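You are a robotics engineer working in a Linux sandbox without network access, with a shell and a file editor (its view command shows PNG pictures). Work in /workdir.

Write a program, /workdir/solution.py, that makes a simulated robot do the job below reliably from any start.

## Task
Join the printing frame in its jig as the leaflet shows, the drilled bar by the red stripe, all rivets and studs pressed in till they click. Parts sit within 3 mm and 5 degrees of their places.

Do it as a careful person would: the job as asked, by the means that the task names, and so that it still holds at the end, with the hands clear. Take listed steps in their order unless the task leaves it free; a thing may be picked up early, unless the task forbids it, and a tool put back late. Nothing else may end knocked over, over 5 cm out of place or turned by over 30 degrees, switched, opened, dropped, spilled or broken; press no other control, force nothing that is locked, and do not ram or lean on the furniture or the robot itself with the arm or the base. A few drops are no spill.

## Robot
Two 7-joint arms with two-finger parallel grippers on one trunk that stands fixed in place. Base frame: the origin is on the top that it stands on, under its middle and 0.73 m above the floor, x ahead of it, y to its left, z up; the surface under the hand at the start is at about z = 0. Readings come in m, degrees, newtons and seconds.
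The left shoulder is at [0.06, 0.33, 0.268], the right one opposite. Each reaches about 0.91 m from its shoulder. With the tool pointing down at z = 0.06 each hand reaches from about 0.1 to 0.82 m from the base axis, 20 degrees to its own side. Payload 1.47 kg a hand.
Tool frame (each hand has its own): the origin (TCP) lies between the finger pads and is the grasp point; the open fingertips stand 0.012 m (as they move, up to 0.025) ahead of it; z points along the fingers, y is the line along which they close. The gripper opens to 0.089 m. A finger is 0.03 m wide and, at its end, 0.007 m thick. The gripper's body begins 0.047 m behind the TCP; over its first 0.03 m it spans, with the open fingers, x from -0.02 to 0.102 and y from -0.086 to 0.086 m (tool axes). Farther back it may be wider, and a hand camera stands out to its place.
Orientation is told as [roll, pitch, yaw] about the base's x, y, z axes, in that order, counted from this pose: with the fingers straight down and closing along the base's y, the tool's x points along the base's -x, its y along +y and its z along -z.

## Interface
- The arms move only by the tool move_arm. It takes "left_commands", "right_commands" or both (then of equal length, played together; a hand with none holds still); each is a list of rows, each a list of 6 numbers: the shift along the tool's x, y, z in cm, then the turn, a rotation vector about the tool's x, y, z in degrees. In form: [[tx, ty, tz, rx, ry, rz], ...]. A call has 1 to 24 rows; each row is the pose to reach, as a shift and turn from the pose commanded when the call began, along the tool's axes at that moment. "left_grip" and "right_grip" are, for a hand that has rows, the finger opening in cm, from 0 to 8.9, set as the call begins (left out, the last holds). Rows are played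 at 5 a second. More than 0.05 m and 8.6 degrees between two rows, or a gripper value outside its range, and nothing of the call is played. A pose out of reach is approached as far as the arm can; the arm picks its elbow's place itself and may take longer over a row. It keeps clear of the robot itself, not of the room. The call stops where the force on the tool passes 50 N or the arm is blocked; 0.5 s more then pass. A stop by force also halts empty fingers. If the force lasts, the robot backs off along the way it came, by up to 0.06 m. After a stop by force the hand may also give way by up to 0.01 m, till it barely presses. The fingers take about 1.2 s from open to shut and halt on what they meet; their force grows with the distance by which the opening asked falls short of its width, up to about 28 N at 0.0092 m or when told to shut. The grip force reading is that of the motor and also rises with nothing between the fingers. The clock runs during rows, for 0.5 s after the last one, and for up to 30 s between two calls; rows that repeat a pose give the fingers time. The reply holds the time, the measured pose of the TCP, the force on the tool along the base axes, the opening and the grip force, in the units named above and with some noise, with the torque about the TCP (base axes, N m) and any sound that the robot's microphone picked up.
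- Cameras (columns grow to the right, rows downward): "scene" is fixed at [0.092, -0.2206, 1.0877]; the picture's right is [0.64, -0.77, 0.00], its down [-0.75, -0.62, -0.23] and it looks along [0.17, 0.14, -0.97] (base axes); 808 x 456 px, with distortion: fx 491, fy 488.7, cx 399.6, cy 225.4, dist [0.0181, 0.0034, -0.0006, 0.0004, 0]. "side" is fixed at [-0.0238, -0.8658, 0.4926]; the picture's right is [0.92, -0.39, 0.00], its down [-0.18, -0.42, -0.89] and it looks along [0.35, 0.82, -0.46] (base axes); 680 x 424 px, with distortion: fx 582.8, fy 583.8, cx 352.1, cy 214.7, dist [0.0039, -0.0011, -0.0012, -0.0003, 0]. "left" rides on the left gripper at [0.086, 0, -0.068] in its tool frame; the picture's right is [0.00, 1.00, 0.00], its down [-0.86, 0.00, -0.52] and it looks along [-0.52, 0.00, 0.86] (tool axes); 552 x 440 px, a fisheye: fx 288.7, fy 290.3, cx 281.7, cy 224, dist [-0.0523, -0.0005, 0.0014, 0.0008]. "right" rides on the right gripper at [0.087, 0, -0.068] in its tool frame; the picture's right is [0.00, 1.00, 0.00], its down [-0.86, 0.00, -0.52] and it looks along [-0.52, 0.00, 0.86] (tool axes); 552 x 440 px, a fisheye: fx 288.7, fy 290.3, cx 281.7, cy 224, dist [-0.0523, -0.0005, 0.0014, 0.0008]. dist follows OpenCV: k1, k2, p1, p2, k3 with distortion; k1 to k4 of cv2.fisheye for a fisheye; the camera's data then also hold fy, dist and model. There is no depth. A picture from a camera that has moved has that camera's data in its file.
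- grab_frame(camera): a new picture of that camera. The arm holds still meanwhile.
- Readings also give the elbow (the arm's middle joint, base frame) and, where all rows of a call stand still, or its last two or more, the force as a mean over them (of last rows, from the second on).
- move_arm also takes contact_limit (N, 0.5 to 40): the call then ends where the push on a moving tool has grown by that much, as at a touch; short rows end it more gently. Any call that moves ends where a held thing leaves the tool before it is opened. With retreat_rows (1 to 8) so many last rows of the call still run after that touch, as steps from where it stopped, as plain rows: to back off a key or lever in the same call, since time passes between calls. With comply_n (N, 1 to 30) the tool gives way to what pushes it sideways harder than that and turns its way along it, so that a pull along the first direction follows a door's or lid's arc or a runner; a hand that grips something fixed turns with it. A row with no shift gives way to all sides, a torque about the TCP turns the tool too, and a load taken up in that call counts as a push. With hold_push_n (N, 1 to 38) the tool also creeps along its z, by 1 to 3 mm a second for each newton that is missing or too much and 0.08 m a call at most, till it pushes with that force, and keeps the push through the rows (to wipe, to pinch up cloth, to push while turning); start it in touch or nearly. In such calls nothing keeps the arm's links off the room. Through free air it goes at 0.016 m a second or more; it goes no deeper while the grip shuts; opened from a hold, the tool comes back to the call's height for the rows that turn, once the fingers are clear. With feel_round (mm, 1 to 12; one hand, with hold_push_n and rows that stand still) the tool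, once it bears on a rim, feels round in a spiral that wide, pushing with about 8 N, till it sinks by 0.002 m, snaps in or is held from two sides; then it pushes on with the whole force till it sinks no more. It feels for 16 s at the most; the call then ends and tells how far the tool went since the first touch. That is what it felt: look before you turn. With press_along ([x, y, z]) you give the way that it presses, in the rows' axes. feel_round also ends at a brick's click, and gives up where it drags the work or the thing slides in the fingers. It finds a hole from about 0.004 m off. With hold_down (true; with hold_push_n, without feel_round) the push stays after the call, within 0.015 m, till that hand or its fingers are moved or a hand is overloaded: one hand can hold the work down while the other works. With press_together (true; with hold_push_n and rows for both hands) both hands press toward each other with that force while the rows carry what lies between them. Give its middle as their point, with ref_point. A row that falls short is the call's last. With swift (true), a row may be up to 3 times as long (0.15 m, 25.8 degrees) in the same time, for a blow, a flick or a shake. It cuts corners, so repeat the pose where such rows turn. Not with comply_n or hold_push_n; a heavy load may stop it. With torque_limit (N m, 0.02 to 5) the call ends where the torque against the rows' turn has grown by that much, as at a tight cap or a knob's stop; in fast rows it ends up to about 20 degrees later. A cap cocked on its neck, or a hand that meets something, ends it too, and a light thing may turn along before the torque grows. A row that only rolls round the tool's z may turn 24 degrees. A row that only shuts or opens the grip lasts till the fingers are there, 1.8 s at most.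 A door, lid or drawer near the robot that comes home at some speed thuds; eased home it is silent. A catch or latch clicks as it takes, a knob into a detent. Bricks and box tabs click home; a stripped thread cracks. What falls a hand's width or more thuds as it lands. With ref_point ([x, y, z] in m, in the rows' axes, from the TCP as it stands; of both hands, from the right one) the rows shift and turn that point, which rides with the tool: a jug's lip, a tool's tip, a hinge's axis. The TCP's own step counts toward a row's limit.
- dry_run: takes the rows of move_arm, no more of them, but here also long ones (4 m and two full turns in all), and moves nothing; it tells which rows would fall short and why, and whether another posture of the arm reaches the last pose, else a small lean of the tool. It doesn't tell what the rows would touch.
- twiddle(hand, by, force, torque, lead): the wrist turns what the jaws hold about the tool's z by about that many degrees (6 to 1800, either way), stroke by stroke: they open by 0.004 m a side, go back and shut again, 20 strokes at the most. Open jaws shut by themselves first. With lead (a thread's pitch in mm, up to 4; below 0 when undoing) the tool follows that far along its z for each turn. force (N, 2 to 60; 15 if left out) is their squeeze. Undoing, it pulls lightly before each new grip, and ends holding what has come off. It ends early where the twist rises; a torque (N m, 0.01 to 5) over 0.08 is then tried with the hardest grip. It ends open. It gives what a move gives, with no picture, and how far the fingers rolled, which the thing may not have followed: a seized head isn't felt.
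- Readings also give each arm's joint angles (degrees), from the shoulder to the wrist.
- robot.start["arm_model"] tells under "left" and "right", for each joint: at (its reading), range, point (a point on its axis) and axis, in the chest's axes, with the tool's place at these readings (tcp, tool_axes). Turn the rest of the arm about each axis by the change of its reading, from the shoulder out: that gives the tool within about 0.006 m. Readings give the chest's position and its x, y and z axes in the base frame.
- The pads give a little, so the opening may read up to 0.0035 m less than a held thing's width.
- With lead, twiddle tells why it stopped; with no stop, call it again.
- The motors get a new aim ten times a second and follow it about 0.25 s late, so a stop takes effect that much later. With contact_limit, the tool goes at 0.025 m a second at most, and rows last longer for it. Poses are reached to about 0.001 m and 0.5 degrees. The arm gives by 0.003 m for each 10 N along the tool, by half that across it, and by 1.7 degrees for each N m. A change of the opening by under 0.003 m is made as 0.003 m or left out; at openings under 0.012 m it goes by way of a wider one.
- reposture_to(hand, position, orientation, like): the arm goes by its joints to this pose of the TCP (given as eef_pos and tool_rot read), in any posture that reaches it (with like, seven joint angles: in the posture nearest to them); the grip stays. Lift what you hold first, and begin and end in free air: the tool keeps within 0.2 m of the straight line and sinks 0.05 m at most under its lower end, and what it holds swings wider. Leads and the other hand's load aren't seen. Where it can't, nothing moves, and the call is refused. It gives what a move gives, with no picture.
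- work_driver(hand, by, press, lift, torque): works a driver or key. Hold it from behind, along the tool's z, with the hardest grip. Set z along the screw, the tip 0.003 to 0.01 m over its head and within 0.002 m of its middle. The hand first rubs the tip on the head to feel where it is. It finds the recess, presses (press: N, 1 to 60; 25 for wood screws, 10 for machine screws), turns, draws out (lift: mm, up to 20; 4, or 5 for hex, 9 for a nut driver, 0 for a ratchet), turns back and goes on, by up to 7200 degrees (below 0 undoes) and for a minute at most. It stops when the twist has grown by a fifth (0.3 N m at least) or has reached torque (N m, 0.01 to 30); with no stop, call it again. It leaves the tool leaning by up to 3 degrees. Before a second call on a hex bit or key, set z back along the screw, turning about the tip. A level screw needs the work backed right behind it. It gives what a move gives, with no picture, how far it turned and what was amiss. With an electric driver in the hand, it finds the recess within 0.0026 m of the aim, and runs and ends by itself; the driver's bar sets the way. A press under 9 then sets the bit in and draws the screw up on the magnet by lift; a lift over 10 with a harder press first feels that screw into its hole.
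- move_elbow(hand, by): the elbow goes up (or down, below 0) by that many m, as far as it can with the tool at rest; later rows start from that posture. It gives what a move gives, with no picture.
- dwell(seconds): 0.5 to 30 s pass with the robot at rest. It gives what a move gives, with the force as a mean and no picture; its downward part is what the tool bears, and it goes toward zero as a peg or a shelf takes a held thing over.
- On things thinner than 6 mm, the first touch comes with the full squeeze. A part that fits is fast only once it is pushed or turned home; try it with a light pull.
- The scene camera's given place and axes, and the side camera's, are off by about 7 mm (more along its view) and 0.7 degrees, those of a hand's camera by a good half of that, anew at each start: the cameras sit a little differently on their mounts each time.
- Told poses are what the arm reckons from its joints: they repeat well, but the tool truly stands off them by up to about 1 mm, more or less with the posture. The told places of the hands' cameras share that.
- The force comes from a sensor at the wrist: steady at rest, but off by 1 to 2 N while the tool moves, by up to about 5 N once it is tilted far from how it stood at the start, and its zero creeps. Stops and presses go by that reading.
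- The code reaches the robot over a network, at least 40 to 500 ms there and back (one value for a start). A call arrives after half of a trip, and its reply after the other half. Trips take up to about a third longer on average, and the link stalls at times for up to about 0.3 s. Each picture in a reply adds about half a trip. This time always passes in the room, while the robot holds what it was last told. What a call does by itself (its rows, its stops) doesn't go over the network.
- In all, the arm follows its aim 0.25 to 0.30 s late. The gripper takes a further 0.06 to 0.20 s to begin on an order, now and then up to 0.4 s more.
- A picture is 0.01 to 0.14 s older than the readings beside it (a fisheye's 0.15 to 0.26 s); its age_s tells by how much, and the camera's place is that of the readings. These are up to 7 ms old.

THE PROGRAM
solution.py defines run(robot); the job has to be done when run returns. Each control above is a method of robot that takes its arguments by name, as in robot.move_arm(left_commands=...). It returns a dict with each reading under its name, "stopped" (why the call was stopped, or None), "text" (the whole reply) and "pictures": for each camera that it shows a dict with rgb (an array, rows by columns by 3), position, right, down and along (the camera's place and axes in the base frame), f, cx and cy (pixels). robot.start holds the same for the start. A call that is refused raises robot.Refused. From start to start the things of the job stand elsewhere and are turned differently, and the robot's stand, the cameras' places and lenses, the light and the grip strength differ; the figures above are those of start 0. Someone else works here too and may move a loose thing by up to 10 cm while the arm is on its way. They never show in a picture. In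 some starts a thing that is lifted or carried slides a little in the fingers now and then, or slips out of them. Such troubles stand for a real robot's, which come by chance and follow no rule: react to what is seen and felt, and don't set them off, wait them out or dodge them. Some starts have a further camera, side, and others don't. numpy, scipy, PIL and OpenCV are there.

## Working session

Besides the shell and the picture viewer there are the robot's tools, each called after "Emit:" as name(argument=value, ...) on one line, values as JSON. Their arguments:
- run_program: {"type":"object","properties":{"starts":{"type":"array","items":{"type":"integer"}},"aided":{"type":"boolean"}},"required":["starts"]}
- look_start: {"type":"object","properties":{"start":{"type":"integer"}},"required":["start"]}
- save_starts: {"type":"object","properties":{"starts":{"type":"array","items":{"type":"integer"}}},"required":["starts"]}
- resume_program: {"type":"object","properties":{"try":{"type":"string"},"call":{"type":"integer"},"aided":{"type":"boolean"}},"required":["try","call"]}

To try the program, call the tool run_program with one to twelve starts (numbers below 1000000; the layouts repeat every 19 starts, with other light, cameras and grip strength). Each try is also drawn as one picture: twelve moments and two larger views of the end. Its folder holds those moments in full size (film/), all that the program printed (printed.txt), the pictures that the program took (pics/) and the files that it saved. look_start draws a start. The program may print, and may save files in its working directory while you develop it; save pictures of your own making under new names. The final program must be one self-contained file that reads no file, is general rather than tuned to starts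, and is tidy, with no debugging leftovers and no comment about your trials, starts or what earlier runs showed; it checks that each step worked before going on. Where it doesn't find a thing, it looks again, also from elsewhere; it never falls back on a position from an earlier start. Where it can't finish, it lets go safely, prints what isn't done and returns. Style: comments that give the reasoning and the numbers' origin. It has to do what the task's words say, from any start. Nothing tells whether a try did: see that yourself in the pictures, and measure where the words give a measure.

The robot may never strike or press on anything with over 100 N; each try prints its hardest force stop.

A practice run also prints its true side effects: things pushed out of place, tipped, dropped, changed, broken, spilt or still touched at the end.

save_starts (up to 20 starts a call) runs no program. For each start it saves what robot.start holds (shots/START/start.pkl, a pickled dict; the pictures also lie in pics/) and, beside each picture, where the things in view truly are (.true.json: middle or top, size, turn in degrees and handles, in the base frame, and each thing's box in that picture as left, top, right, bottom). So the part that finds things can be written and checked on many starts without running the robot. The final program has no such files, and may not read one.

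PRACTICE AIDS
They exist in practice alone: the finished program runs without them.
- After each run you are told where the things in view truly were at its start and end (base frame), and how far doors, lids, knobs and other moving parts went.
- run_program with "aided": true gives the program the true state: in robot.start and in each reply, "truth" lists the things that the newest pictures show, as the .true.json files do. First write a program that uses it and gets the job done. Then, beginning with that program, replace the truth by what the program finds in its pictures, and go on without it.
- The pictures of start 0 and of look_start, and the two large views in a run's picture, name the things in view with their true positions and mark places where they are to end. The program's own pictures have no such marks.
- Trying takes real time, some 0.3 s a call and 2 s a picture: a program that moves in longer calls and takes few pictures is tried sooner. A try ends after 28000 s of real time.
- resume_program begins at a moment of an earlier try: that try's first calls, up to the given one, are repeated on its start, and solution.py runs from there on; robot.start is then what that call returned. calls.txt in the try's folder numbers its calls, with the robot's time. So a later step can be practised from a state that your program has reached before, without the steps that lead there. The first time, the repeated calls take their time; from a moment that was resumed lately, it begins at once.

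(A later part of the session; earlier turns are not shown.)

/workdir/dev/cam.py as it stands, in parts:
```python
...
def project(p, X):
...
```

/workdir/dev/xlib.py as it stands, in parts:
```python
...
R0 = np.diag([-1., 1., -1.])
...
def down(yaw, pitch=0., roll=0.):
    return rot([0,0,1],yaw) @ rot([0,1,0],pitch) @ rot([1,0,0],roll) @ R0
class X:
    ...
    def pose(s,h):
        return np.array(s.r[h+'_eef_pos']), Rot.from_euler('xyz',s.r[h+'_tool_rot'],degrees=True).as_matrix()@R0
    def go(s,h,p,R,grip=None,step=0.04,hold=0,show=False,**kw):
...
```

View /workdir/v/a.png

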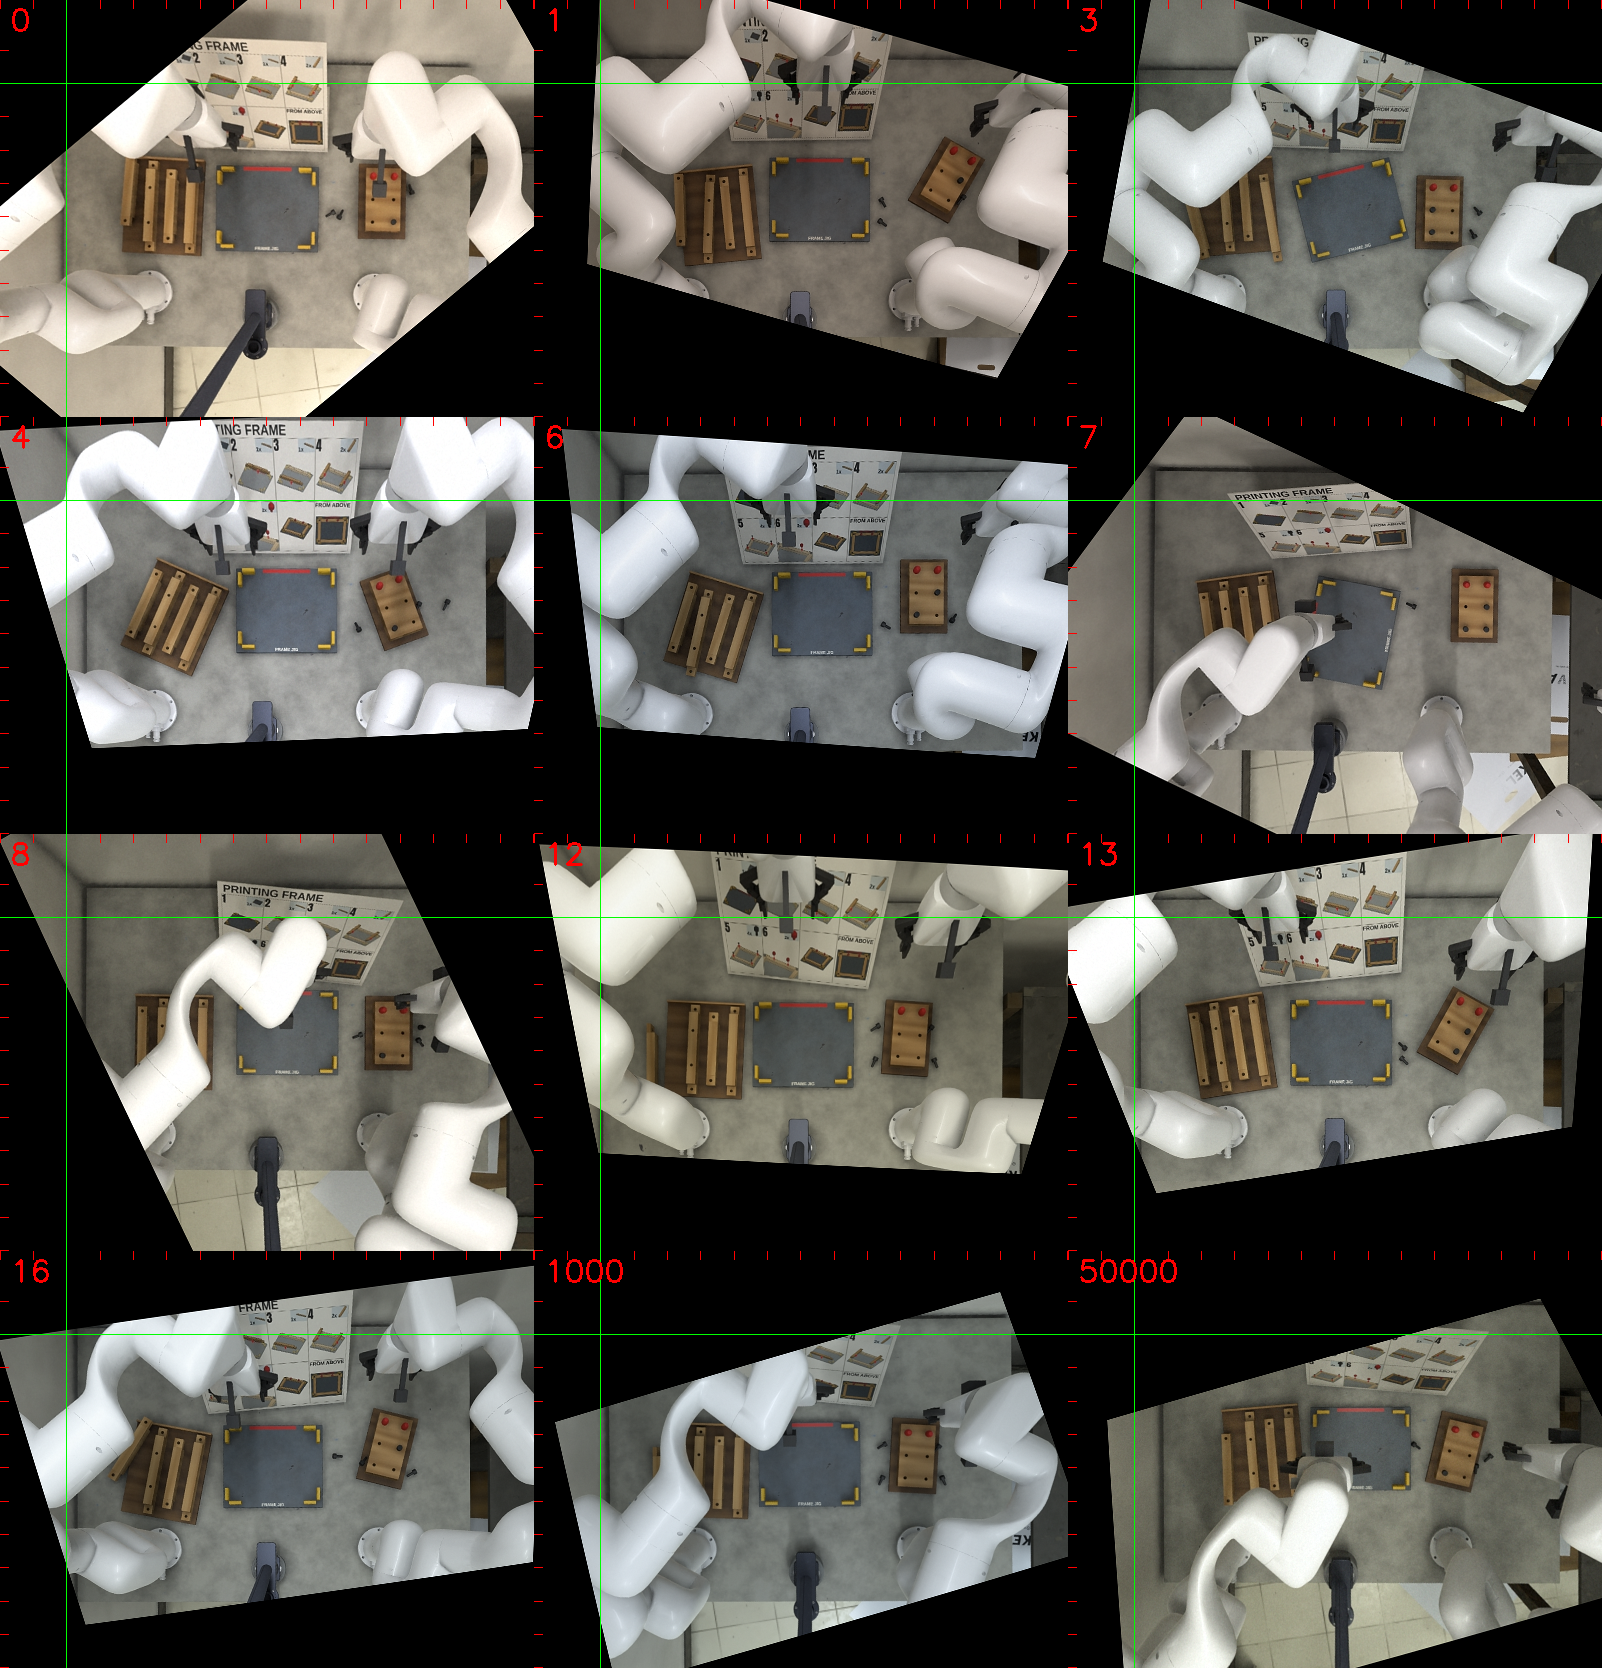

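```bash
cd /workdir; cat > dev/kin.py <<'EOF'
import numpy as np
from scipy.spatial.transform import Rotation as Rot
class Kin:
    def __init__(s,start,h):
        m=start['arm_model'][h]; s.at=np.array(m['at']); s.rng=np.array(m['range'])
        s.pt=np.array(m['point'])+np.array(start['chest position']); s.ax=np.array(m['axis'],float); s.ax/=np.linalg.norm(s.ax,axis=1)[:,None]
        s.tcp=np.array(m['tcp'])+np.array(start['chest position']); s.R=Rot.from_matrix(np.array(m['tool_axes']).T).as_matrix()
    def fk(s,q):
        R=np.eye(3); t=np.zeros(3); P=[];A=[]
        Rs=Rot.from_rotvec(s.ax*np.radians(np.array(q)-s.at)[:,None]).as_matrix()
        for i in range(7):
            P.append(R@s.pt[i]+t); A.append(R@s.ax[i])
            t=t+R@(s.pt[i]-Rs[i]@s.pt[i]); R=R@Rs[i]
        return R@s.tcp+t,R@s.R,np.array(P),np.array(A)
    def ik(s,p,R,q0,fix=None):
        q=np.array(q0,float)
        for _ in range(100):
            t,Q,P,A=s.fk(q); e=np.r_[p-t,0.3*Rot.from_matrix(R@Q.T).as_rotvec()]
            J=np.vstack([np.cross(A,t-P).T,0.3*A.T])
            if fix is not None: J[:,fix]=0
            if np.linalg.norm(e)<1e-5: return q
            dq=J.T@np.linalg.solve(J@J.T+1e-4*np.eye(6),e); dq*=min(1,0.3/np.abs(dq).max()); q+=np.degrees(dq)
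        return None
EOF
cat > dev/e2.py <<'EOF'
def run(robot):
    x=X(robot); K={h:Kin(robot.start,h) for h in ('left','right')}
    def rep(h,p,R,q3=0,show=False):
        s=1 if h=='right' else -1
        az=np.degrees(np.arctan2(p[1]+0.33*s,p[0]-0.06))*s
        q=K[h].ik(np.array(p),R,[az-q3,-20,q3,150,0,45,-180+az],fix=2)
        if q[6]<-175: q[6]+=360
        try:
            x.r=robot.reposture_to(hand=h,position=list(p),orientation=list(Rot.from_matrix(R@R0.T).as_euler('xyz',degrees=True)),like=list(q))
        except robot.Refused as e:
            print('REFUSED',p,np.round(q),e); return
        x.cmd[h]=(np.array(p),R); a,Q=x.pose(h)
        print('rep',h,p,np.round(q),'->',np.round(x.r[h+'_joint angles']),np.round((a-p)*1000,1),x.r['t'],x.r['stopped'],x.r[h+'_elbow'])
        if show: print(x.r['text'])
    print(robot.dry_run(right_commands=[[5,0,10,0,0,0],[10,0,25,0,0,0]]))
    rep('right',[0.40,-0.2,0.2],down(0),show=True)
    for i in range(3): x.go('right',[0.40,-0.2,0.2],down(0),hold=5)
    x.go('right',[0.40,-0.2,0.15],down(0))
    x.go('right',[0.40,-0.2,0.10],down(0))
    x.go('right',[0.40,-0.2,0.15],down(0))
    x.go('right',[0.40,-0.2,0.10],down(0),step=0.005)
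    rep('right',[0.32,-0.26,0.15],down(0))
    for z in (0.14,0.12,0.10,0.08,0.1,0.15,0.2): x.go('right',[0.32,-0.26,z],down(0))
    rep('right',[0.33,-0.36,0.15],down(10))
    for z in (0.14,0.12,0.10,0.08,0.1,0.15,0.2): x.go('right',[0.33,-0.36,z],down(10))
    rep('right',[0.33,-0.36,0.15],down(10),q3=40)
    for z in (0.14,0.12,0.10,0.08,0.1,0.15,0.2): x.go('right',[0.33,-0.36,z],down(10))
    rep('right',[0.26,-0.45,0.15],down(-10))
    for z in (0.14,0.12,0.10,0.08,0.05,0.1,0.15,0.2): x.go('right',[0.26,-0.45,z],down(-10))
    rep('right',[0.26,-0.45,0.06],down(-10))
    rep('right',[0.26,-0.45,0.04],down(-10))
    rep('right',[0.26,-0.45,0.15],down(-10))
    rep('right',[0.24,-0.42,0.15],down(-10))
    rep('right',[0.24,-0.42,0.08],down(-10))
    x.go('right',[0.24,-0.42,0.1],down(-10))
    x.r=robot.move_elbow(hand='right',by=0.1); print(x.r['text'])
    x.go('right',[0.24,-0.42,0.12],down(-10))
EOF
cat dev/xlib.py dev/kin.py dev/e2.py > solution.py
python3 -c "
import sys; sys.path.insert(0,'dev')
from kin import *
import pickle
np.set_printoptions(precision=4,suppress=True)
d=pickle.load(open('shots/0/start.pkl','rb'))
for h in ('left','right'):
    K=Kin(d,h); print(K.fk([0]*7))
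K=Kin(d,'left')
for q in ([86,-41,-49,172,-43,47,-77],[72,-37,-42,171,-36,44,-83],[62.2,-36.6,-47.5,154,-32.2,56.5,-100.2]): 
    t,R,P,A=K.fk(q); print(t,P[2:5],A[3])
"
```

```text
(array([-0.0409,  0.3297,  1.1502]), array([[-1.,  0.,  0.],
       [-0., -1., -0.],
       [ 0., -0.,  1.]]), array([[ 0.06  ,  0.3298,  0.2679],
       [ 0.06  ,  0.3298,  0.2679],
       [ 0.06  ,  0.3298,  0.5609],
       [ 0.1125,  0.3298,  0.5609],
       [ 0.035 ,  0.3298,  0.9034],
       [ 0.035 ,  0.3298,  0.9034],
       [-0.0409,  0.3297,  1.0004]]), array([[ 0.    ,  0.    , -1.    ],
       [-0.    ,  1.    ,  0.    ],
       [-0.0001,  0.    , -1.    ],
       [-0.0001,  1.    , -0.    ],
       [-0.0001,  0.    , -1.    ],
       [ 0.    ,  1.    ,  0.    ],
       [-0.    ,  0.    , -1.    ]]))
(array([-0.041 , -0.3302,  1.1502]), array([[-1.    , -0.0001,  0.0001],
       [ 0.0001, -1.    ,  0.    ],
       [ 0.0001,  0.    ,  1.    ]]), array([[ 0.06  , -0.3302,  0.2679],
       [ 0.06  , -0.3302,  0.2679],
       [ 0.06  , -0.3302,  0.5609],
       [ 0.1125, -0.3301,  0.5609],
       [ 0.035 , -0.3302,  0.9034],
       [ 0.035 , -0.3302,  0.9034],
       [-0.041 , -0.3302,  1.0004]]), array([[ 0.    ,  0.    ,  1.    ],
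       [ 0.0001,  1.    ,  0.    ],
       [ 0.    ,  0.    ,  1.    ],
       [ 0.0001,  1.    , -0.    ],
       [ 0.    , -0.    ,  1.    ],
       [ 0.0002,  1.    ,  0.    ],
       [ 0.0001,  0.    ,  1.    ]]))
[0.2168 0.1562 0.07  ] [[0.0466 0.5216 0.489 ]
 [0.0879 0.4984 0.5116]
 [0.201  0.2285 0.3173]] [ 0.6147  0.614  -0.4951]
[0.2511 0.178  0.0764] [[0.0055 0.4975 0.5019]
 [0.0486 0.4787 0.5254]
 [0.2159 0.2455 0.3231]] [ 0.5416  0.7379 -0.4027]
[0.3624 0.2545 0.1468] [[-0.0215  0.4843  0.5031]
 [ 0.0261  0.4772  0.5243]
 [ 0.3012  0.3029  0.3929]] [ 0.3215  0.8387 -0.4396]
```

Emit:
run_program(starts=[7], aided=true)

```text
start 7: the program ran to its end; ended at 63 s after 50 calls; force stops 0; side effects: none; picture: runs/005_start7/film.png
truly, at the start (base frame, m): frame jig middle [0.308, -0.055, 0.015], turned -10.0 degrees; short bar middle [0.32, 0.357, 0.021], turned 9.0 degrees; drilled long bar middle [0.329, 0.3, 0.021], turned 9.0 degrees; short bar middle [0.338, 0.242, 0.021], turned 9.0 degrees; plain long bar middle [0.346, 0.185, 0.021], turned 9.0 degrees; black push rivet middle [0.328, -0.395, 0.028], turned -90.0 degrees; black push rivet middle [0.327, -0.455, 0.028], turned -90.0 degrees; black push rivet middle [0.392, -0.236, 0.007], turned 30.0 degrees; black push rivet middle [0.392, -0.456, 0.028], turned -90.0 degrees; red register stud middle [0.458, -0.396, 0.036], turned -90.0 degrees; red register stud middle [0.457, -0.456, 0.036], turned -90.0 degrees; frame leaflet middle [0.641, -0.019, 0.133], turned -85.0 degrees; rivet board middle [0.392, -0.426, 0.017], turned -90.0 degrees; timber board middle [0.336, 0.272, 0.009], turned -81.0 degrees
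truly, at the end (base frame, m): frame jig middle [0.308, -0.055, 0.015], turned -10.0 degrees; short bar middle [0.32, 0.357, 0.021], turned 9.0 degrees; drilled long bar middle [0.329, 0.3, 0.021], turned 9.0 degrees; short bar middle [0.338, 0.242, 0.021], turned 9.0 degrees; plain long bar middle [0.346, 0.185, 0.021], turned 9.0 degrees; black push rivet middle [0.328, -0.395, 0.028], turned -90.0 degrees; black push rivet middle [0.327, -0.455, 0.028], turned -90.0 degrees; black push rivet middle [0.392, -0.236, 0.007], turned 30.0 degrees; black push rivet middle [0.392, -0.456, 0.028], turned -90.0 degrees; red register stud middle [0.458, -0.396, 0.036], turned -90.0 degrees; red register stud middle [0.457, -0.456, 0.036], turned -90.0 degrees; rivet board middle [0.392, -0.426, 0.017], turned -90.0 degrees; frame leaflet middle [0.641, -0.019, 0.133], turned -85.0 degrees; timber board middle [0.336, 0.272, 0.009], turned -81.0 degrees
 174.   2.  40. 158.]
go right [ 0.26 -0.45  0.05] t 51.2 err [0.1 0.  0.3] [-0.08  0.12  0.1 ] F [-0.4, 0.1, 0.3] w 0.0888 0.1 None [] 0.5s [-33. -26.   3. 176.   2.  30. 158.]
go right [ 0.26 -0.45  0.1 ] t 52.2 err [-0.1  0.4  0.2] [-0.2   0.03  0.1 ] F [-0.4, 0.1, 0.1] w 0.0888 0.2 None [] 0.6s [-33. -39.   3. 173.   2.  46. 158.]
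go right [ 0.26 -0.45  0.15] t 53.2 err [0.1 0.  0.2] [-0.21 -0.06  0.1 ] F [-0.3, 0.0, -0.2] w 0.0888 0.1 None [] 0.9s [-32. -46.   2. 168.   1.  59. 158.]
go right [ 0.26 -0.45  0.2 ] t 54.2 err [ 0.1  0.2 -0.2] [-0.2   0.03  0.1 ] F [-0.4, 0.2, 0.0] w 0.0888 0.1 None [] 0.7s [-33. -50.   2. 161.   1.  69. 158.]
rep right [0.26, -0.45, 0.06] [-31. -29.   0. 176.  -0.  33. 159.] -> [-33. -29.   4. 176.   3.  33. 157.] [ 0.  -0.2 -0.5] 55.7 None [-0.018, -0.275, 0.55]
rep right [0.26, -0.45, 0.04] [-31. -23.   0. 176.  -0.  27. 159.] -> [-34. -23.   4. 176.   3.  27. 157.] [ 0.1 -0.1  0.2] 56.7 None [0.0071, -0.2912, 0.5581]
rep right [0.26, -0.45, 0.15] [-31. -46.   0. 168.  -0.  59. 159.] -> [-33. -47.   2. 168.   2.  59. 158.] [0.  0.  0.5] 58.1 None [-0.0881, -0.2332, 0.508]
rep right [0.24, -0.42, 0.15] [-27. -57.   0. 172.  -0.  65. 163.] -> [-26. -57.   0. 172.  -0.  65. 164.] [-0.1 -0.3  0.1] 59.1 None [-0.1349, -0.232, 0.47]
rep right [0.24, -0.42, 0.08] [-27. -46.   0. 180.  -0.  46. 163.] -> [-27. -46.   1. 180.   1.  46. 163.] [0.5 0.1 0. ] 60.3 None [-0.095, -0.2509, 0.51]
go right [ 0.24 -0.42  0.1 ] t 61.1 err [-0.1  0.5  0.2] [-0.2   0.03  0.1 ] F [-0.4, 0.1, -0.1] w 0.0888 0.0 None [] 0.5s [-27. -51.   1. 178.   1.  52. 163.]
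t: 62.0
left_eef_pos: [0.3909, -0.0294, 0.3092]
left_tool_rot: [0.0, 0.0, 0.1]
left_ft_force: [0.1, 0.1, 0.0]
left_moment: [-0.01, 0.01, 0.0]
left_width: 0.0888
left_finger_force: 0.1
left_joint angles: [42.9, 1.7, 4.6, 101.6, -0.2, 76.7, -132.4]
left_elbow: [0.102, 0.2849, 0.5589]
right_eef_pos: [0.2401, -0.4196, 0.1002]
right_tool_rot: [-0.1, 0.0, -9.9]
right_ft_force: [-0.4, 0.2, 0.2]
right_moment: [-0.03, -0.06, 0.01]
right_width: 0.0888
right_finger_force: 0.0
right_joint angles: [-27.1, -50.7, 1.0, 178.3, 0.8, 52.4, 163.0]
right_elbow: [-0.1119, -0.2409, 0.494]
right hand out of reach, approached as far as the arm can: row 1
chest position: [-0.0, 0.0001, 0.268]
chest axes: [[1.0, 0.0, 0.0], [0.0, 1.0, 0.0], [0.0, 0.0, 1.0]]
go right [ 0.24 -0.42  0.12] t 62.9 err [-0.4  0.4  0. ] [-0.2   0.03  0.1 ] F [-0.3, 0.2, 0.2] w 0.0888 0.0 None [] 0.5s [-27. -54.   1. 176.   1.  58. 163.]
```

```bash
cd /workdir; grep -E "^(go|rep|REF|\{)" runs/005_start7/printed.txt | sed 's/F \[.*None \[\]//' | cut -c1-400
```

```text
{'stopped': None, 'text': 'every row is in reach', 'every row is in reach': '', 'truth': [{'name': 'frame jig', 'centre': [0.308, -0.055, 0.015], 'size': [0.3, 0.25, 0.03], 'yaw': -10.0, 'tilt': 0, 'foot_top_z': [0.0, 0.03]}, {'name': 'short bar', 'centre': [0.32, 0.357, 0.021], 'size': [0.21, 0.026, 0.024], 'yaw': 9.0, 'tilt': 0, 'foot_top_z': [0.009, 0.033]}, {'name': 'drilled long bar', 'centre
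rep right [0.4, -0.2, 0.2] [  21.  -19.    0.  141.   -0.   58. -159.] -> [  21.  -19.    0.  140.    0.   58. -159.] [ 0.1 -0.3  0.4] 6.2 None [0.0191, -0.3461, 0.562]
go right [ 0.4 -0.2  0.2] t 8.0 err [ 0.2 -0.4  0.4] [0.  0.  0.1]  1.2s [  21.  -19.    0.  140.    0.   58. -159.]
go right [ 0.4 -0.2  0.2] t 9.8 err [ 0.2 -0.4  0.4] [0.  0.  0.1]  0.9s [  21.  -19.    0.  140.    0.   58. -159.]
go right [ 0.4 -0.2  0.2] t 11.6 err [ 0.2 -0.4  0.4] [0.  0.  0.1]  0.9s [  21.  -19.    0.  140.    0.   58. -159.]
go right [ 0.4  -0.2   0.15] t 12.6 err [-0.2 -0.2  0. ] [-0.   0.1  0.2]  0.9s [  21.  -14.   -0.  145.    0.   49. -159.]
go right [ 0.4 -0.2  0.1] t 13.7 err [-0.4 -0.1  0.6] [-0.   0.1  0.2]  0.7s [  21.   -8.   -0.  149.    0.   39. -159.]
go right [ 0.4  -0.2   0.15] t 14.7 err [-0.9 -0.2  0.2] [0.  0.  0.2]  0.6s [  21.  -14.   -0.  146.   -0.   49. -159.]
go right [ 0.4 -0.2  0.1] t 17.3 err [0.2 0.2 0. ] [-0.   0.1  0.2]  1.6s [  21.   -8.   -0.  149.   -0.   39. -159.]
rep right [0.32, -0.26, 0.15] [  15.  -36.    0.  162.   -0.   54. -165.] -> [  15.  -36.   -0.  162.    0.   54. -165.] [ 0.4  0.  -0.3] 18.6 None [-0.0651, -0.3639, 0.536]
go right [ 0.32 -0.26  0.14] t 19.4 err [-0.2 -0.1 -0.2] [-0.   0.1  0.2]  0.5s [  15.  -34.   -0.  163.   -0.   52. -165.]
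go right [ 0.32 -0.26  0.12] t 20.3 err [ 0.   0.  -0.7] [-0.   0.1  0.2]  0.5s [  15.  -32.   -0.  165.   -0.   47. -165.]
go right [ 0.32 -0.26  0.1 ] t 21.1 err [-0.3 -0.3 -0.1] [-0.   0.1  0.2]  0.5s [  16.  -28.   -1.  167.   -0.   42. -165.]
go right [ 0.32 -0.26  0.08] t 21.9 err [-0.2 -0.3  0.3] [-0.   0.1  0.2]  0.5s [  16.  -24.   -1.  168.   -0.   36. -165.]
go right [ 0.32 -0.26  0.1 ] t 22.7 err [-0.6  0.2 -0.2] [0.  0.  0.2]  0.5s [  16.  -28.   -1.  167.   -0.   42. -165.]
go right [ 0.32 -0.26  0.15] t 23.7 err [-0.4 -0.3  0.3] [ 0.1 -0.1  0.2]  0.8s [  16.  -36.   -1.  162.   -1.   54. -164.]
go right [ 0.32 -0.26  0.2 ] t 24.7 err [ 0.2 -0.3 -0.1] [ 0.  -0.1  0.2]  0.7s [  15.  -40.   -0.  156.   -0.   64. -165.]
rep right [0.33, -0.36, 0.15] [ -6. -35.   0. 162.  -0.  54. 164.] -> [ -7. -35.   1. 162.   1.  54. 163.] [-0.2  0.   0.2] 31.9 None [-0.0651, -0.3129, 0.5379]
go right [ 0.33 -0.36  0.14] t 32.7 err [-0.7  0.2 -0.2] [0.2  0.03 0.  ]  0.8s [ -7. -34.   1. 163.   1.  51. 163.]
go right [ 0.33 -0.36  0.12] t 33.5 err [-0.3 -0.2 -0.2] [0.2  0.03 0.  ]  0.6s [ -8. -31.   1. 164.   1.  47. 163.]
go right [ 0.33 -0.36  0.1 ] t 34.3 err [-0.1 -0.2  0. ] [0.2  0.03 0.  ]  0.5s [ -8. -28.   2. 166.   1.  42. 163.]
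go right [ 0.33 -0.36  0.08] t 35.1 err [ 0.1 -0.1 -0.2] [0.2  0.03 0.  ]  0.5s [ -8. -23.   2. 167.   1.  36. 162.]
go right [ 0.33 -0.36  0.1 ] t 36.0 err [-0.1 -0.4  0.4] [ 0.12 -0.08  0.  ]  0.5s [ -8. -28.   2. 166.   2.  42. 162.]
go right [ 0.33 -0.36  0.15] t 37.0 err [ 0.2 -0.1  0.6] [ 0.13 -0.18  0.  ]  0.7s [ -7. -35.   0. 162.   0.  54. 163.]
go right [ 0.33 -0.36  0.2 ] t 38.0 err [-0.1 -0.5  0.4] [ 0.12 -0.08  0.  ]  0.9s [ -7. -40.   1. 156.   1.  64. 163.]
rep right [0.33, -0.36, 0.15] [-47. -45.  40. 160.  31.  61. 138.] -> [-47. -44.  40. 160.  31.  61. 138.] [ 0.  -0.3  0. ] 39.6 None [-0.0369, -0.1782, 0.505]
go right [ 0.33 -0.36  0.14] t 40.4 err [-0.4  0.  -0.2] [-0.03  0.2   0.1 ]  0.6s [-47. -43.  41. 161.  32.  59. 138.]
go right [ 0.33 -0.36  0.12] t 41.2 err [-0.2  0.   0.3] [-0.03  0.2   0.1 ]  0.6s [-47. -40.  43. 163.  33.  54. 138.]
go right [ 0.33 -0.36  0.1 ] t 42.0 err [-0.6 -0.1 -0.3] [-0.05  0.3   0.1 ]  0.6s [-47. -36.  46. 164.  34.  49. 138.]
go right [ 0.33 -0.36  0.08] t 42.8 err [-0.5  0.7 -0.1] [-0.03  0.2   0.1 ]  0.8s [-48. -32.  49. 166.  36.  43. 138.]
go right [ 0.33 -0.36  0.1 ] t 43.6 err [ 0.3 -0.3  0.1] [-0.12  0.08  0.1 ]  0.5s [-47. -36.  46. 164.  34.  49. 138.]
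go right [ 0.33 -0.36  0.15] t 44.6 err [-0.3 -0.1 -0.3] [-0.12  0.08  0.1 ]  0.7s [-46. -44.  40. 160.  31.  61. 138.]
go right [ 0.33 -0.36  0.2 ] t 45.7 err [-0.2  0.   0.4] [-0.12  0.08  0.1 ]  0.6s [-46. -48.  35. 154.  27.  71. 139.]
rep right [0.26, -0.45, 0.15] [-31. -46.   0. 168.  -0.  59. 159.] -> [-32. -46.   1. 168.   1.  59. 158.] [ 0.  -0.2  0. ] 47.1 None [-0.088, -0.2349, 0.508]
go right [ 0.26 -0.45  0.14] t 48.0 err [-0.4  0.2 -0.6] [-0.08  0.12  0.1 ]  0.7s [-32. -45.   2. 169.   1.  56. 158.]
go right [ 0.26 -0.45  0.12] t 48.8 err [0.2 0.  0.2] [-0.1   0.02  0.1 ]  0.5s [-32. -42.   2. 171.   1.  52. 158.]
go right [ 0.26 -0.45  0.1 ] t 49.6 err [-0.6  0.3 -0.3] [-0.08  0.12  0.1 ]  0.5s [-32. -39.   2. 173.   2.  46. 158.]
go right [ 0.26 -0.45  0.08] t 50.4 err [-0.7  0.2 -0.5] [-0.08  0.12  0.1 ]  0.5s [-33. -34.   2. 174.   2.  40. 158.]
go right [ 0.26 -0.45  0.05] t 51.2 err [0.1 0.  0.3] [-0.08  0.12  0.1 ]  0.5s [-33. -26.   3. 176.   2.  30. 158.]
go right [ 0.26 -0.45  0.1 ] t 52.2 err [-0.1  0.4  0.2] [-0.2   0.03  0.1 ]  0.6s [-33. -39.   3. 173.   2.  46. 158.]
go right [ 0.26 -0.45  0.15] t 53.2 err [0.1 0.  0.2] [-0.21 -0.06  0.1 ]  0.9s [-32. -46.   2. 168.   1.  59. 158.]
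go right [ 0.26 -0.45  0.2 ] t 54.2 err [ 0.1  0.2 -0.2] [-0.2   0.03  0.1 ]  0.7s [-33. -50.   2. 161.   1.  69. 158.]
rep right [0.26, -0.45, 0.06] [-31. -29.   0. 176.  -0.  33. 159.] -> [-33. -29.   4. 176.   3.  33. 157.] [ 0.  -0.2 -0.5] 55.7 None [-0.018, -0.275, 0.55]
rep right [0.26, -0.45, 0.04] [-31. -23.   0. 176.  -0.  27. 159.] -> [-34. -23.   4. 176.   3.  27. 157.] [ 0.1 -0.1  0.2] 56.7 None [0.0071, -0.2912, 0.5581]
rep right [0.26, -0.45, 0.15] [-31. -46.   0. 168.  -0.  59. 159.] -> [-33. -47.   2. 168.   2.  59. 158.] [0.  0.  0.5] 58.1 None [-0.0881, -0.2332, 0.508]
rep right [0.24, -0.42, 0.15] [-27. -57.   0. 172.  -0.  65. 163.] -> [-26. -57.   0. 172.  -0.  65. 164.] [-0.1 -0.3  0.1] 59.1 None [-0.1349, -0.232, 0.47]
rep right [0.24, -0.42, 0.08] [-27. -46.   0. 180.  -0.  46. 163.] -> [-27. -46.   1. 180.   1.  46. 163.] [0.5 0.1 0. ] 60.3 None [-0.095, -0.2509, 0.51]
go right [ 0.24 -0.42  0.1 ] t 61.1 err [-0.1  0.5  0.2] [-0.2   0.03  0.1 ]  0.5s [-27. -51.   1. 178.   1.  52. 163.]
go right [ 0.24 -0.42  0.12] t 62.9 err [-0.4  0.4  0. ] [-0.2   0.03  0.1 ]  0.5s [-27. -54.   1. 176.   1.  58. 163.]
```

```bash
cd /workdir; python3 -c "
import pickle,cv2,numpy as np
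L=pickle.load(open('runs/004_start0/log.pkl','rb'))
def crop(i,x,y,s=130,k=4):
    im=L[i]['rgb'][:,:,::-1]; c=cv2.getRectSubPix(im,(s,s),(x,y)); c=cv2.resize(c,None,fx=k,fy=k,interpolation=cv2.INTER_CUBIC)
    return (255*(c/255.)**0.75).astype(np.uint8)
ims=[crop(3,295,240),crop(5,320,250),crop(4,300,260),crop(13,290,200,173,3)[:520,:520],crop(14,225,250),crop(10,250,220),crop(3,470,220),crop(22,280,310,173,3),crop(18,150,330,173,3)]
ims=[cv2.resize(i,(520,520)) for i in ims]
cv2.imwrite('v/a.png',np.vstack([np.hstack(ims[i:i+3]) for i in (0,3,6)]))
"
```

```text
(no output)
```

View /workdir/v/a.png

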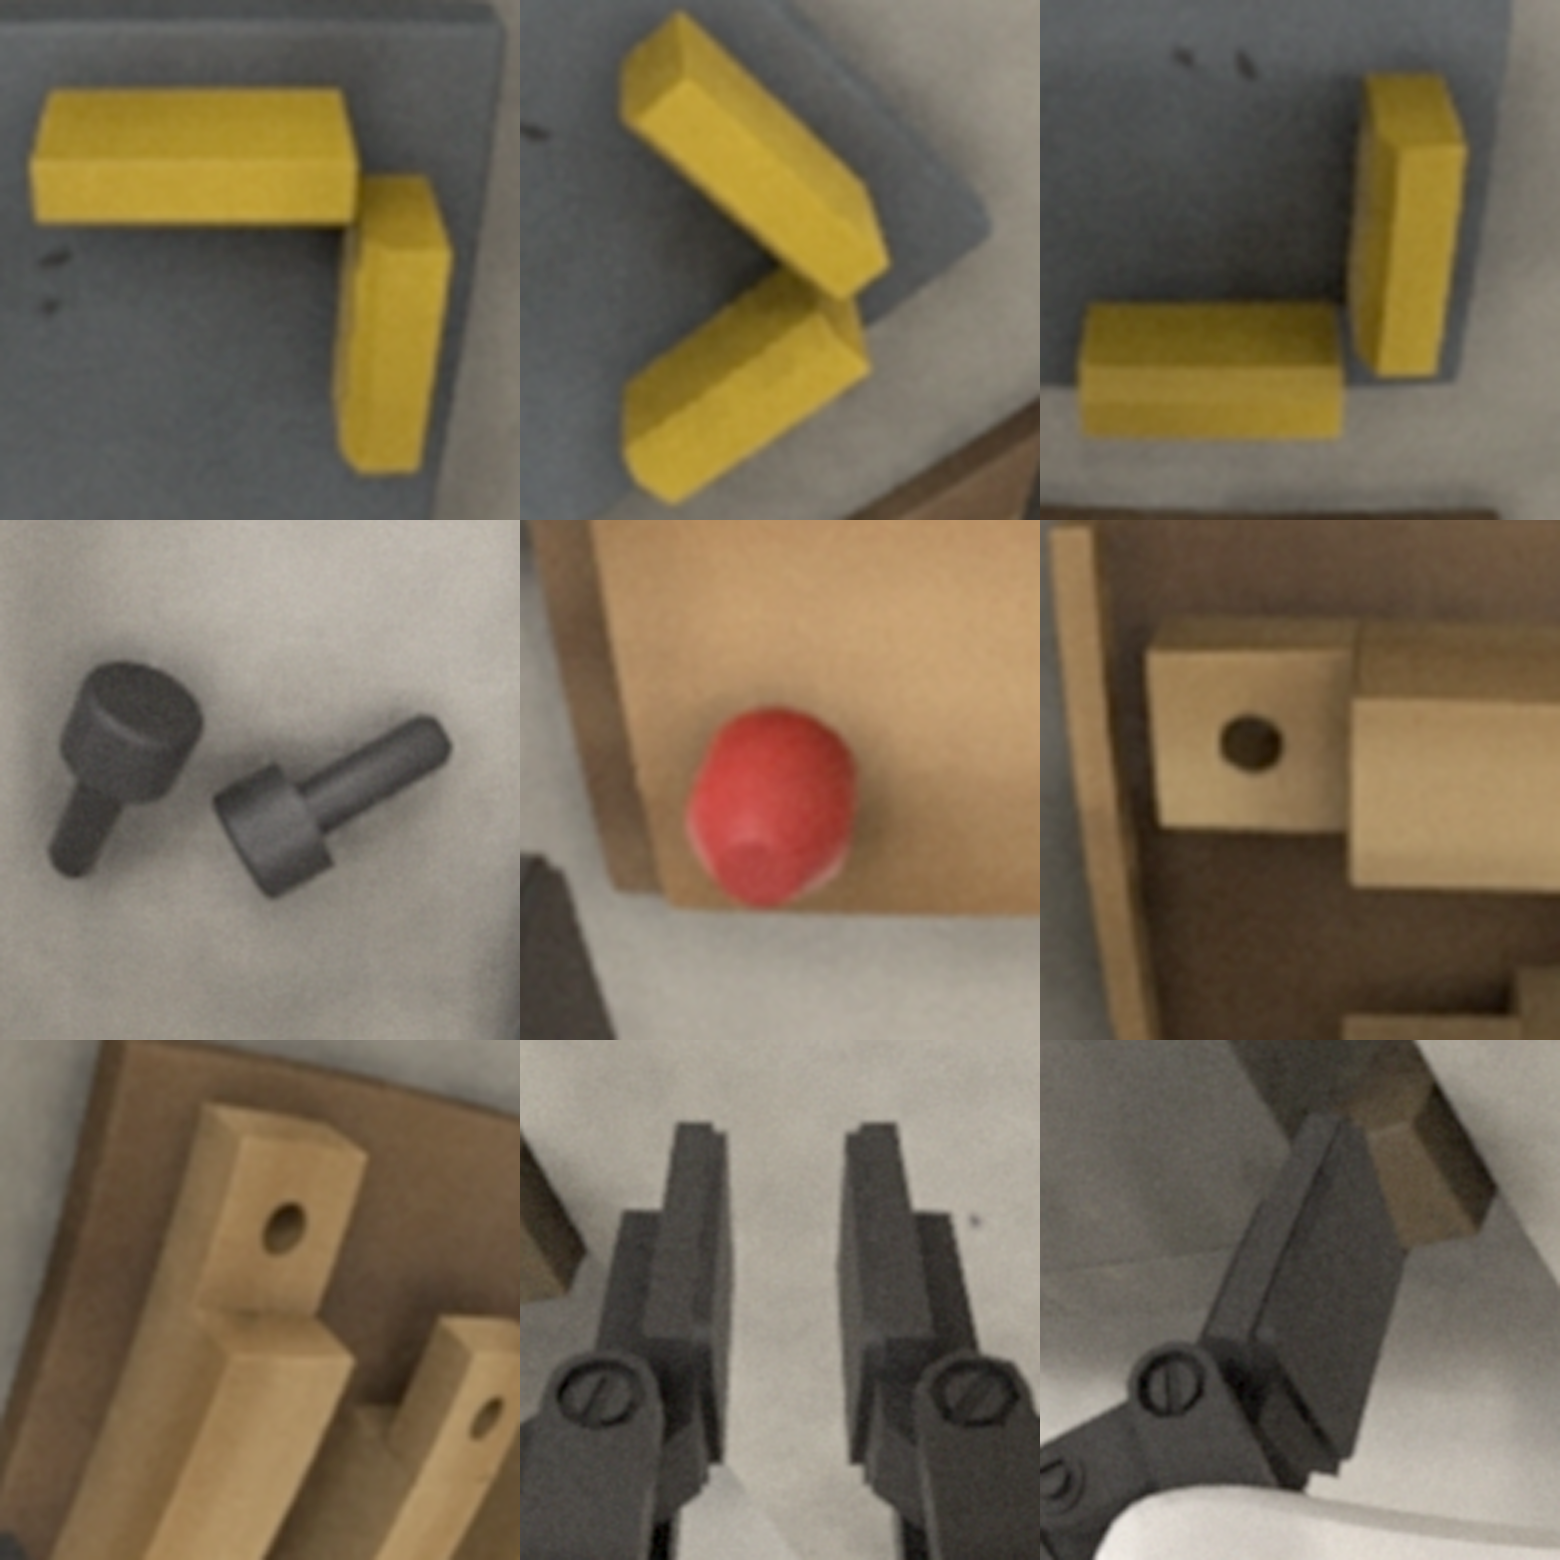

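```bash
cd /workdir; mkdir -p src; cat > src/a_geom.py <<'EOF'
import itertools
import re

import cv2
import numpy as np
from scipy.optimize import least_squares
from scipy.spatial import ConvexHull
from scipy.spatial.transform import Rotation

MM = 0.001
X, Y, Z = np.eye(3)
DOWN = np.diag([-1.0, 1.0, -1.0])  # tool axes at roll = pitch = yaw = 0


# ---------------------------------------------------------------------------
# Poses: 4 x 4 matrices in the base frame, in metres and degrees
# ---------------------------------------------------------------------------

def unit(v):
    return v / np.linalg.norm(v, axis=-1, keepdims=True)


def rot(axis, degrees):
    return Rotation.from_rotvec(unit(np.asarray(axis, float)) * np.radians(degrees)).as_matrix()


def pose(position=(0, 0, 0), axes=np.eye(3)):
    T = np.eye(4)
    T[:3, :3], T[:3, 3] = axes, position
    return T


def inv(T):
    return pose(-T[:3, :3].T @ T[:3, 3], T[:3, :3].T)


def apply(T, points):
    return np.asarray(points, float) @ T[:3, :3].T + T[:3, 3]


def nudge(twist):
    """The pose for a shift (m) and a rotation vector (rad)."""
    return pose(twist[:3], Rotation.from_rotvec(twist[3:]).as_matrix())


def shifted(T, by):
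    return pose(T[:3, 3] + by, T[:3, :3])


def between(A, B, share):
    turn = Rotation.from_matrix(A[:3, :3].T @ B[:3, :3]).as_rotvec()
    return pose(A[:3, 3] + share * (B[:3, 3] - A[:3, 3]),
                A[:3, :3] @ Rotation.from_rotvec(share * turn).as_matrix())


def apart(A, B):
    """Distance and angle between two poses."""
    return (np.linalg.norm(A[:3, 3] - B[:3, 3]),
            np.degrees(Rotation.from_matrix(A[:3, :3].T @ B[:3, :3]).magnitude()))


def angle(a, b):
    return np.degrees(np.arccos(np.clip(unit(a) @ unit(b), -1, 1)))


def heading(v):
    return np.degrees(np.arctan2(v[1], v[0]))


def axes_from(z, y):
    """Right-handed axes with this z, and with y as near to the given one as may be."""
    z = unit(np.asarray(z, float))
    x = unit(np.cross(y, z))
    return np.column_stack([x, np.cross(z, x), z])


def upright(x, y, z, yaw):
    return pose((x, y, z), rot(Z, yaw))


def looking_down(position, yaw, pitch=0.0):
    return pose(position, rot(Z, yaw) @ rot(Y, pitch) @ DOWN)
EOF
cat > src/c_kin.py <<'EOF'


# ---------------------------------------------------------------------------
# The arms: kinematics and the room that they take up
# ---------------------------------------------------------------------------

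# Links as robot.start["arm_model"] gives them with all joints at zero. The joints then turn
# about z, y, z, y, z, y, z; the left arm counts the turns about z the other way.
UPPER_ARM = np.array([0.0525, 0, 0.293])
FOREARM = np.array([-0.0775, 0, 0.3425])
WRIST_TO_TCP = np.array([-0.076, 0, 0.2468])
FLANGE_TO_TOOL = np.diag([-1.0, -1.0, 1.0])

# Balls that cover the links: (joint whose frame carries it, x, y, z, radius). The housings
# stand out to one side only, but are covered on both.
LINK_BALLS = np.array(
    [(1, 0, y, 0, 0.07) for y in (-0.05, 0.05)]
    + [(2, 0, 0, z, 0.065) for z in (0.1, 0.17, 0.24)]
    + [(3, 0, y, 0, 0.066) for y in (-0.065, 0, 0.065)]
    + [(3, -0.0775, 0, z, 0.06) for z in (0.06, 0.13, 0.2)]
    + [(4, 0, y, z, 0.045) for y in (-0.05, 0.05) for z in (-0.08, 0)]
    + [(5, -0.076, 0, z, 0.048) for z in (-0.035, 0.01, 0.06)]
    + [(6, 0, 0, 0.11, 0.043)])


def turns(axis, radians):
    """A stack of rotations about y (axis 1) or z (axis 2)."""
    i, j = (2, 0) if axis == 1 else (0, 1)
    R = np.zeros(np.shape(radians) + (3, 3))
    R[..., axis, axis] = 1
    R[..., i, i] = R[..., j, j] = np.cos(radians)
    R[..., j, i] = np.sin(radians)
    R[..., i, j] = -np.sin(radians)
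    return R


class Linkage:
    """One arm's joints. Postures are rows of seven angles in degrees, as the robot reads them."""

    def __init__(self, start, hand):
        model = start["arm_model"][hand]
        self.shoulder = np.array(model["point"][0]) + start["chest position"]
        self.limits = np.array(model["range"])
        self.sign = np.array([-1, 1, -1, 1, -1, 1, -1]) if hand == "left" else np.ones(7)

    def frames(self, q):
        """Origin and axes of each joint's frame, for a stack of postures."""
        q = np.radians(np.atleast_2d(q) * self.sign)
        R, axes = np.eye(3), []
        for i in range(7):
            R = R @ turns(2 - i % 2, q[:, i])
            axes.append(R)
        shoulder = np.tile(self.shoulder, (len(q), 1))
        elbow = shoulder + axes[2] @ UPPER_ARM
        wrist = elbow + axes[3] @ FOREARM
        origins = [shoulder] * 3 + [elbow, wrist, wrist, wrist + axes[5][:, :, 0] * WRIST_TO_TCP[0]]
        return np.stack(origins, 1), np.stack(axes, 1)

    def tools(self, q):
        origins, axes = self.frames(q)
        T = np.tile(np.eye(4), (len(origins), 1, 1))
        T[:, :3, 3] = origins[:, 5] + axes[:, 5] @ WRIST_TO_TCP
        T[:, :3, :3] = axes[:, 6] @ FLANGE_TO_TOOL
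        return T

    def balls(self, q):
        origins, axes = self.frames(q)
        k = LINK_BALLS[:, 0].astype(int)
        return origins[:, k] + np.einsum("nkij,kj->nki", axes[:, k], LINK_BALLS[:, 1:4])

    def slack(self, q):
        """Degrees left to the nearest joint limit."""
        return np.minimum(q - self.limits[:, 0], self.limits[:, 1] - q).min(-1)

    def postures(self, T):
        """Postures that reach the tool pose T: the last joint is swept and the others follow."""
        q7 = np.radians(np.arange(-174, 175, 1.5))
        R6 = T[:3, :3] @ FLANGE_TO_TOOL @ turns(2, -q7)
        reach = T[:3, 3] - R6 @ WRIST_TO_TCP - self.shoulder
        a, b = np.linalg.norm(UPPER_ARM), np.linalg.norm(FOREARM)
        bend = ((reach ** 2).sum(1) - a * a - b * b) / (2 * a * b)
        q4 = np.arccos(np.clip(bend, -1, 1)) + np.radians(angle(UPPER_ARM, FOREARM))
        R4 = turns(1, q4)
        # The elbow swings round the line from shoulder to wrist till the axes of the fifth
        # and the sixth joint are square to each other.
        line, local_line = unit(reach), unit(UPPER_ARM + R4 @ FOREARM)
        local_across = np.cross(Y, local_line)
        along, across = (R4[:, :, 2] * local_line).sum(1), (R4[:, :, 2] * local_across).sum(1)
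        slant = (R6[:, :, 1] * line).sum(1)
        side = R6[:, :, 1] - slant[:, None] * line
        swing = -along * slant / (across * np.linalg.norm(side, axis=1) + 1e-12)
        possible = (np.abs(bend) < 0.97) & (np.abs(swing) <= 1)
        local = np.stack([local_line, local_across, np.cross(local_line, local_across)], 1)
        found = []
        for way in (1, -1):
            sine = way * np.sqrt(np.clip(1 - swing ** 2, 0, 1))
            n = swing[:, None] * unit(side) + sine[:, None] * np.cross(line, unit(side))
            R3 = np.stack([line, n, np.cross(line, n)], 2) @ local
            rest = np.swapaxes(R3 @ R4, 1, 2) @ R6
            q5, q6 = np.arctan2(-rest[:, 0, 1], rest[:, 1, 1]), np.arctan2(-rest[:, 2, 0], rest[:, 2, 2])
            for lean in (1, -1):
                q1 = np.arctan2(lean * R3[:, 1, 2], lean * R3[:, 0, 2])
                q2 = lean * np.arccos(np.clip(R3[:, 2, 2], -1, 1))
                q3 = np.arctan2(lean * R3[:, 2, 1], -lean * R3[:, 2, 0])
                found.append(np.column_stack([q1, q2, q3, q4, q5, q6, q7])[possible])
        q = np.degrees(np.vstack(found)) * self.sign
        return q[self.slack(q) > 0]

    def follow(self, q, T):
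        """The posture at T that the least joint motion leads to from q, as in a row of move_arm."""
        q = np.array(q, float)
        for _ in range(30):
            origins, axes = (part[0] for part in self.frames(q))
            tcp = origins[5] + axes[5] @ WRIST_TO_TCP
            turn = Rotation.from_matrix(T[:3, :3] @ (axes[6] @ FLANGE_TO_TOOL).T).as_rotvec()
            error = np.r_[T[:3, 3] - tcp, 0.3 * turn]
            if np.linalg.norm(error) < 0.1 * MM:
                return q
            spin = np.array([axes[i][:, 2 - i % 2] for i in range(7)])
            J = np.vstack([np.cross(spin, tcp - origins).T, 0.3 * spin.T])
            step = J.T @ np.linalg.solve(J @ J.T + 1e-4 * np.eye(6), error)
            q += np.degrees(step * min(1, 0.15 / np.abs(step).max())) * self.sign
        return None
EOF
cat > dev/t1.py <<'EOF'
import sys,pickle; sys.path.insert(0,'dev')
from cam import *
exec(open('src/a_geom.py').read()); exec(open('src/c_kin.py').read())
ims=[]
for s,c in [(15,'side'),(0,'side'),(4,'scene'),(7,'scene'),(9,'side'),(8,'scene')]:
    d=pickle.load(open(f'shots/{s}/start.pkl','rb')); p=d['pictures'][c]; im=cv2.resize(p['rgb'][:,:,::-1],None,fx=1,fy=1).copy()
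    for h in ('left','right'):
        K=Linkage(d,h); q=np.array(d[h+'_joint angles']); T=K.tools(q)[0]
        Q=K.postures(T); print(np.round(T[:3,3]-d[h+'_eef_pos'],4),len(Q),np.abs(K.tools(Q)-T).max(),np.abs(Q-q).max(1).min())
        for b,r in zip(K.balls(q)[0],LINK_BALLS[:,4]):
            uv=project(p,b); z=(b-p['position'])@p['along']; cv2.circle(im,(int(uv[0]),int(uv[1])),int(p['f']*r/z),(255,0,0),1)
    ims.append(cv2.resize(im,(808,480)))
cv2.imwrite('v/a.png',np.vstack([np.hstack(ims[i:i+2]) for i in (0,2,4)]))
EOF
python3 dev/t1.py
```

```text
[-0.     -0.0001 -0.0003] 166 8.798346166211113e-13 2.1294965790730203e-11
[-0.0002  0.0002 -0.0004] 308 8.27614452664216e-13 0.6692768815442989
[ 0.0001 -0.0003  0.0002] 257 9.169754799226437e-13 4.438937802591408
[ 0.0001 -0.0003  0.0001] 441 6.069847315742782e-13 0.7402557223954744
[0.0001 0.0001 0.0003] 276 8.978460607367983e-13 1.6786477306186498
[ 0.      0.0001 -0.0002] 435 6.260896748960798e-13 0.14911066448684096
[ 0.0004  0.0008 -0.    ] 234 8.335655299687716e-13 16.215398625364138
[ 0.0003  0.0003 -0.0003] 284 7.406703288886929e-13 0.9479940931654625
[-0.      0.0008 -0.0003] 238 9.488701057519533e-13 0.4786096146035277
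[ 0.0001  0.     -0.0002] 412 6.488444764113366e-13 0.30584419955297903
[-0.0005 -0.0004 -0.0004] 183 8.112783448505079e-13 0.6952307131523625
[0.0005 0.0009 0.0006] 336 9.483102237500818e-13 0.3332070367453497
```

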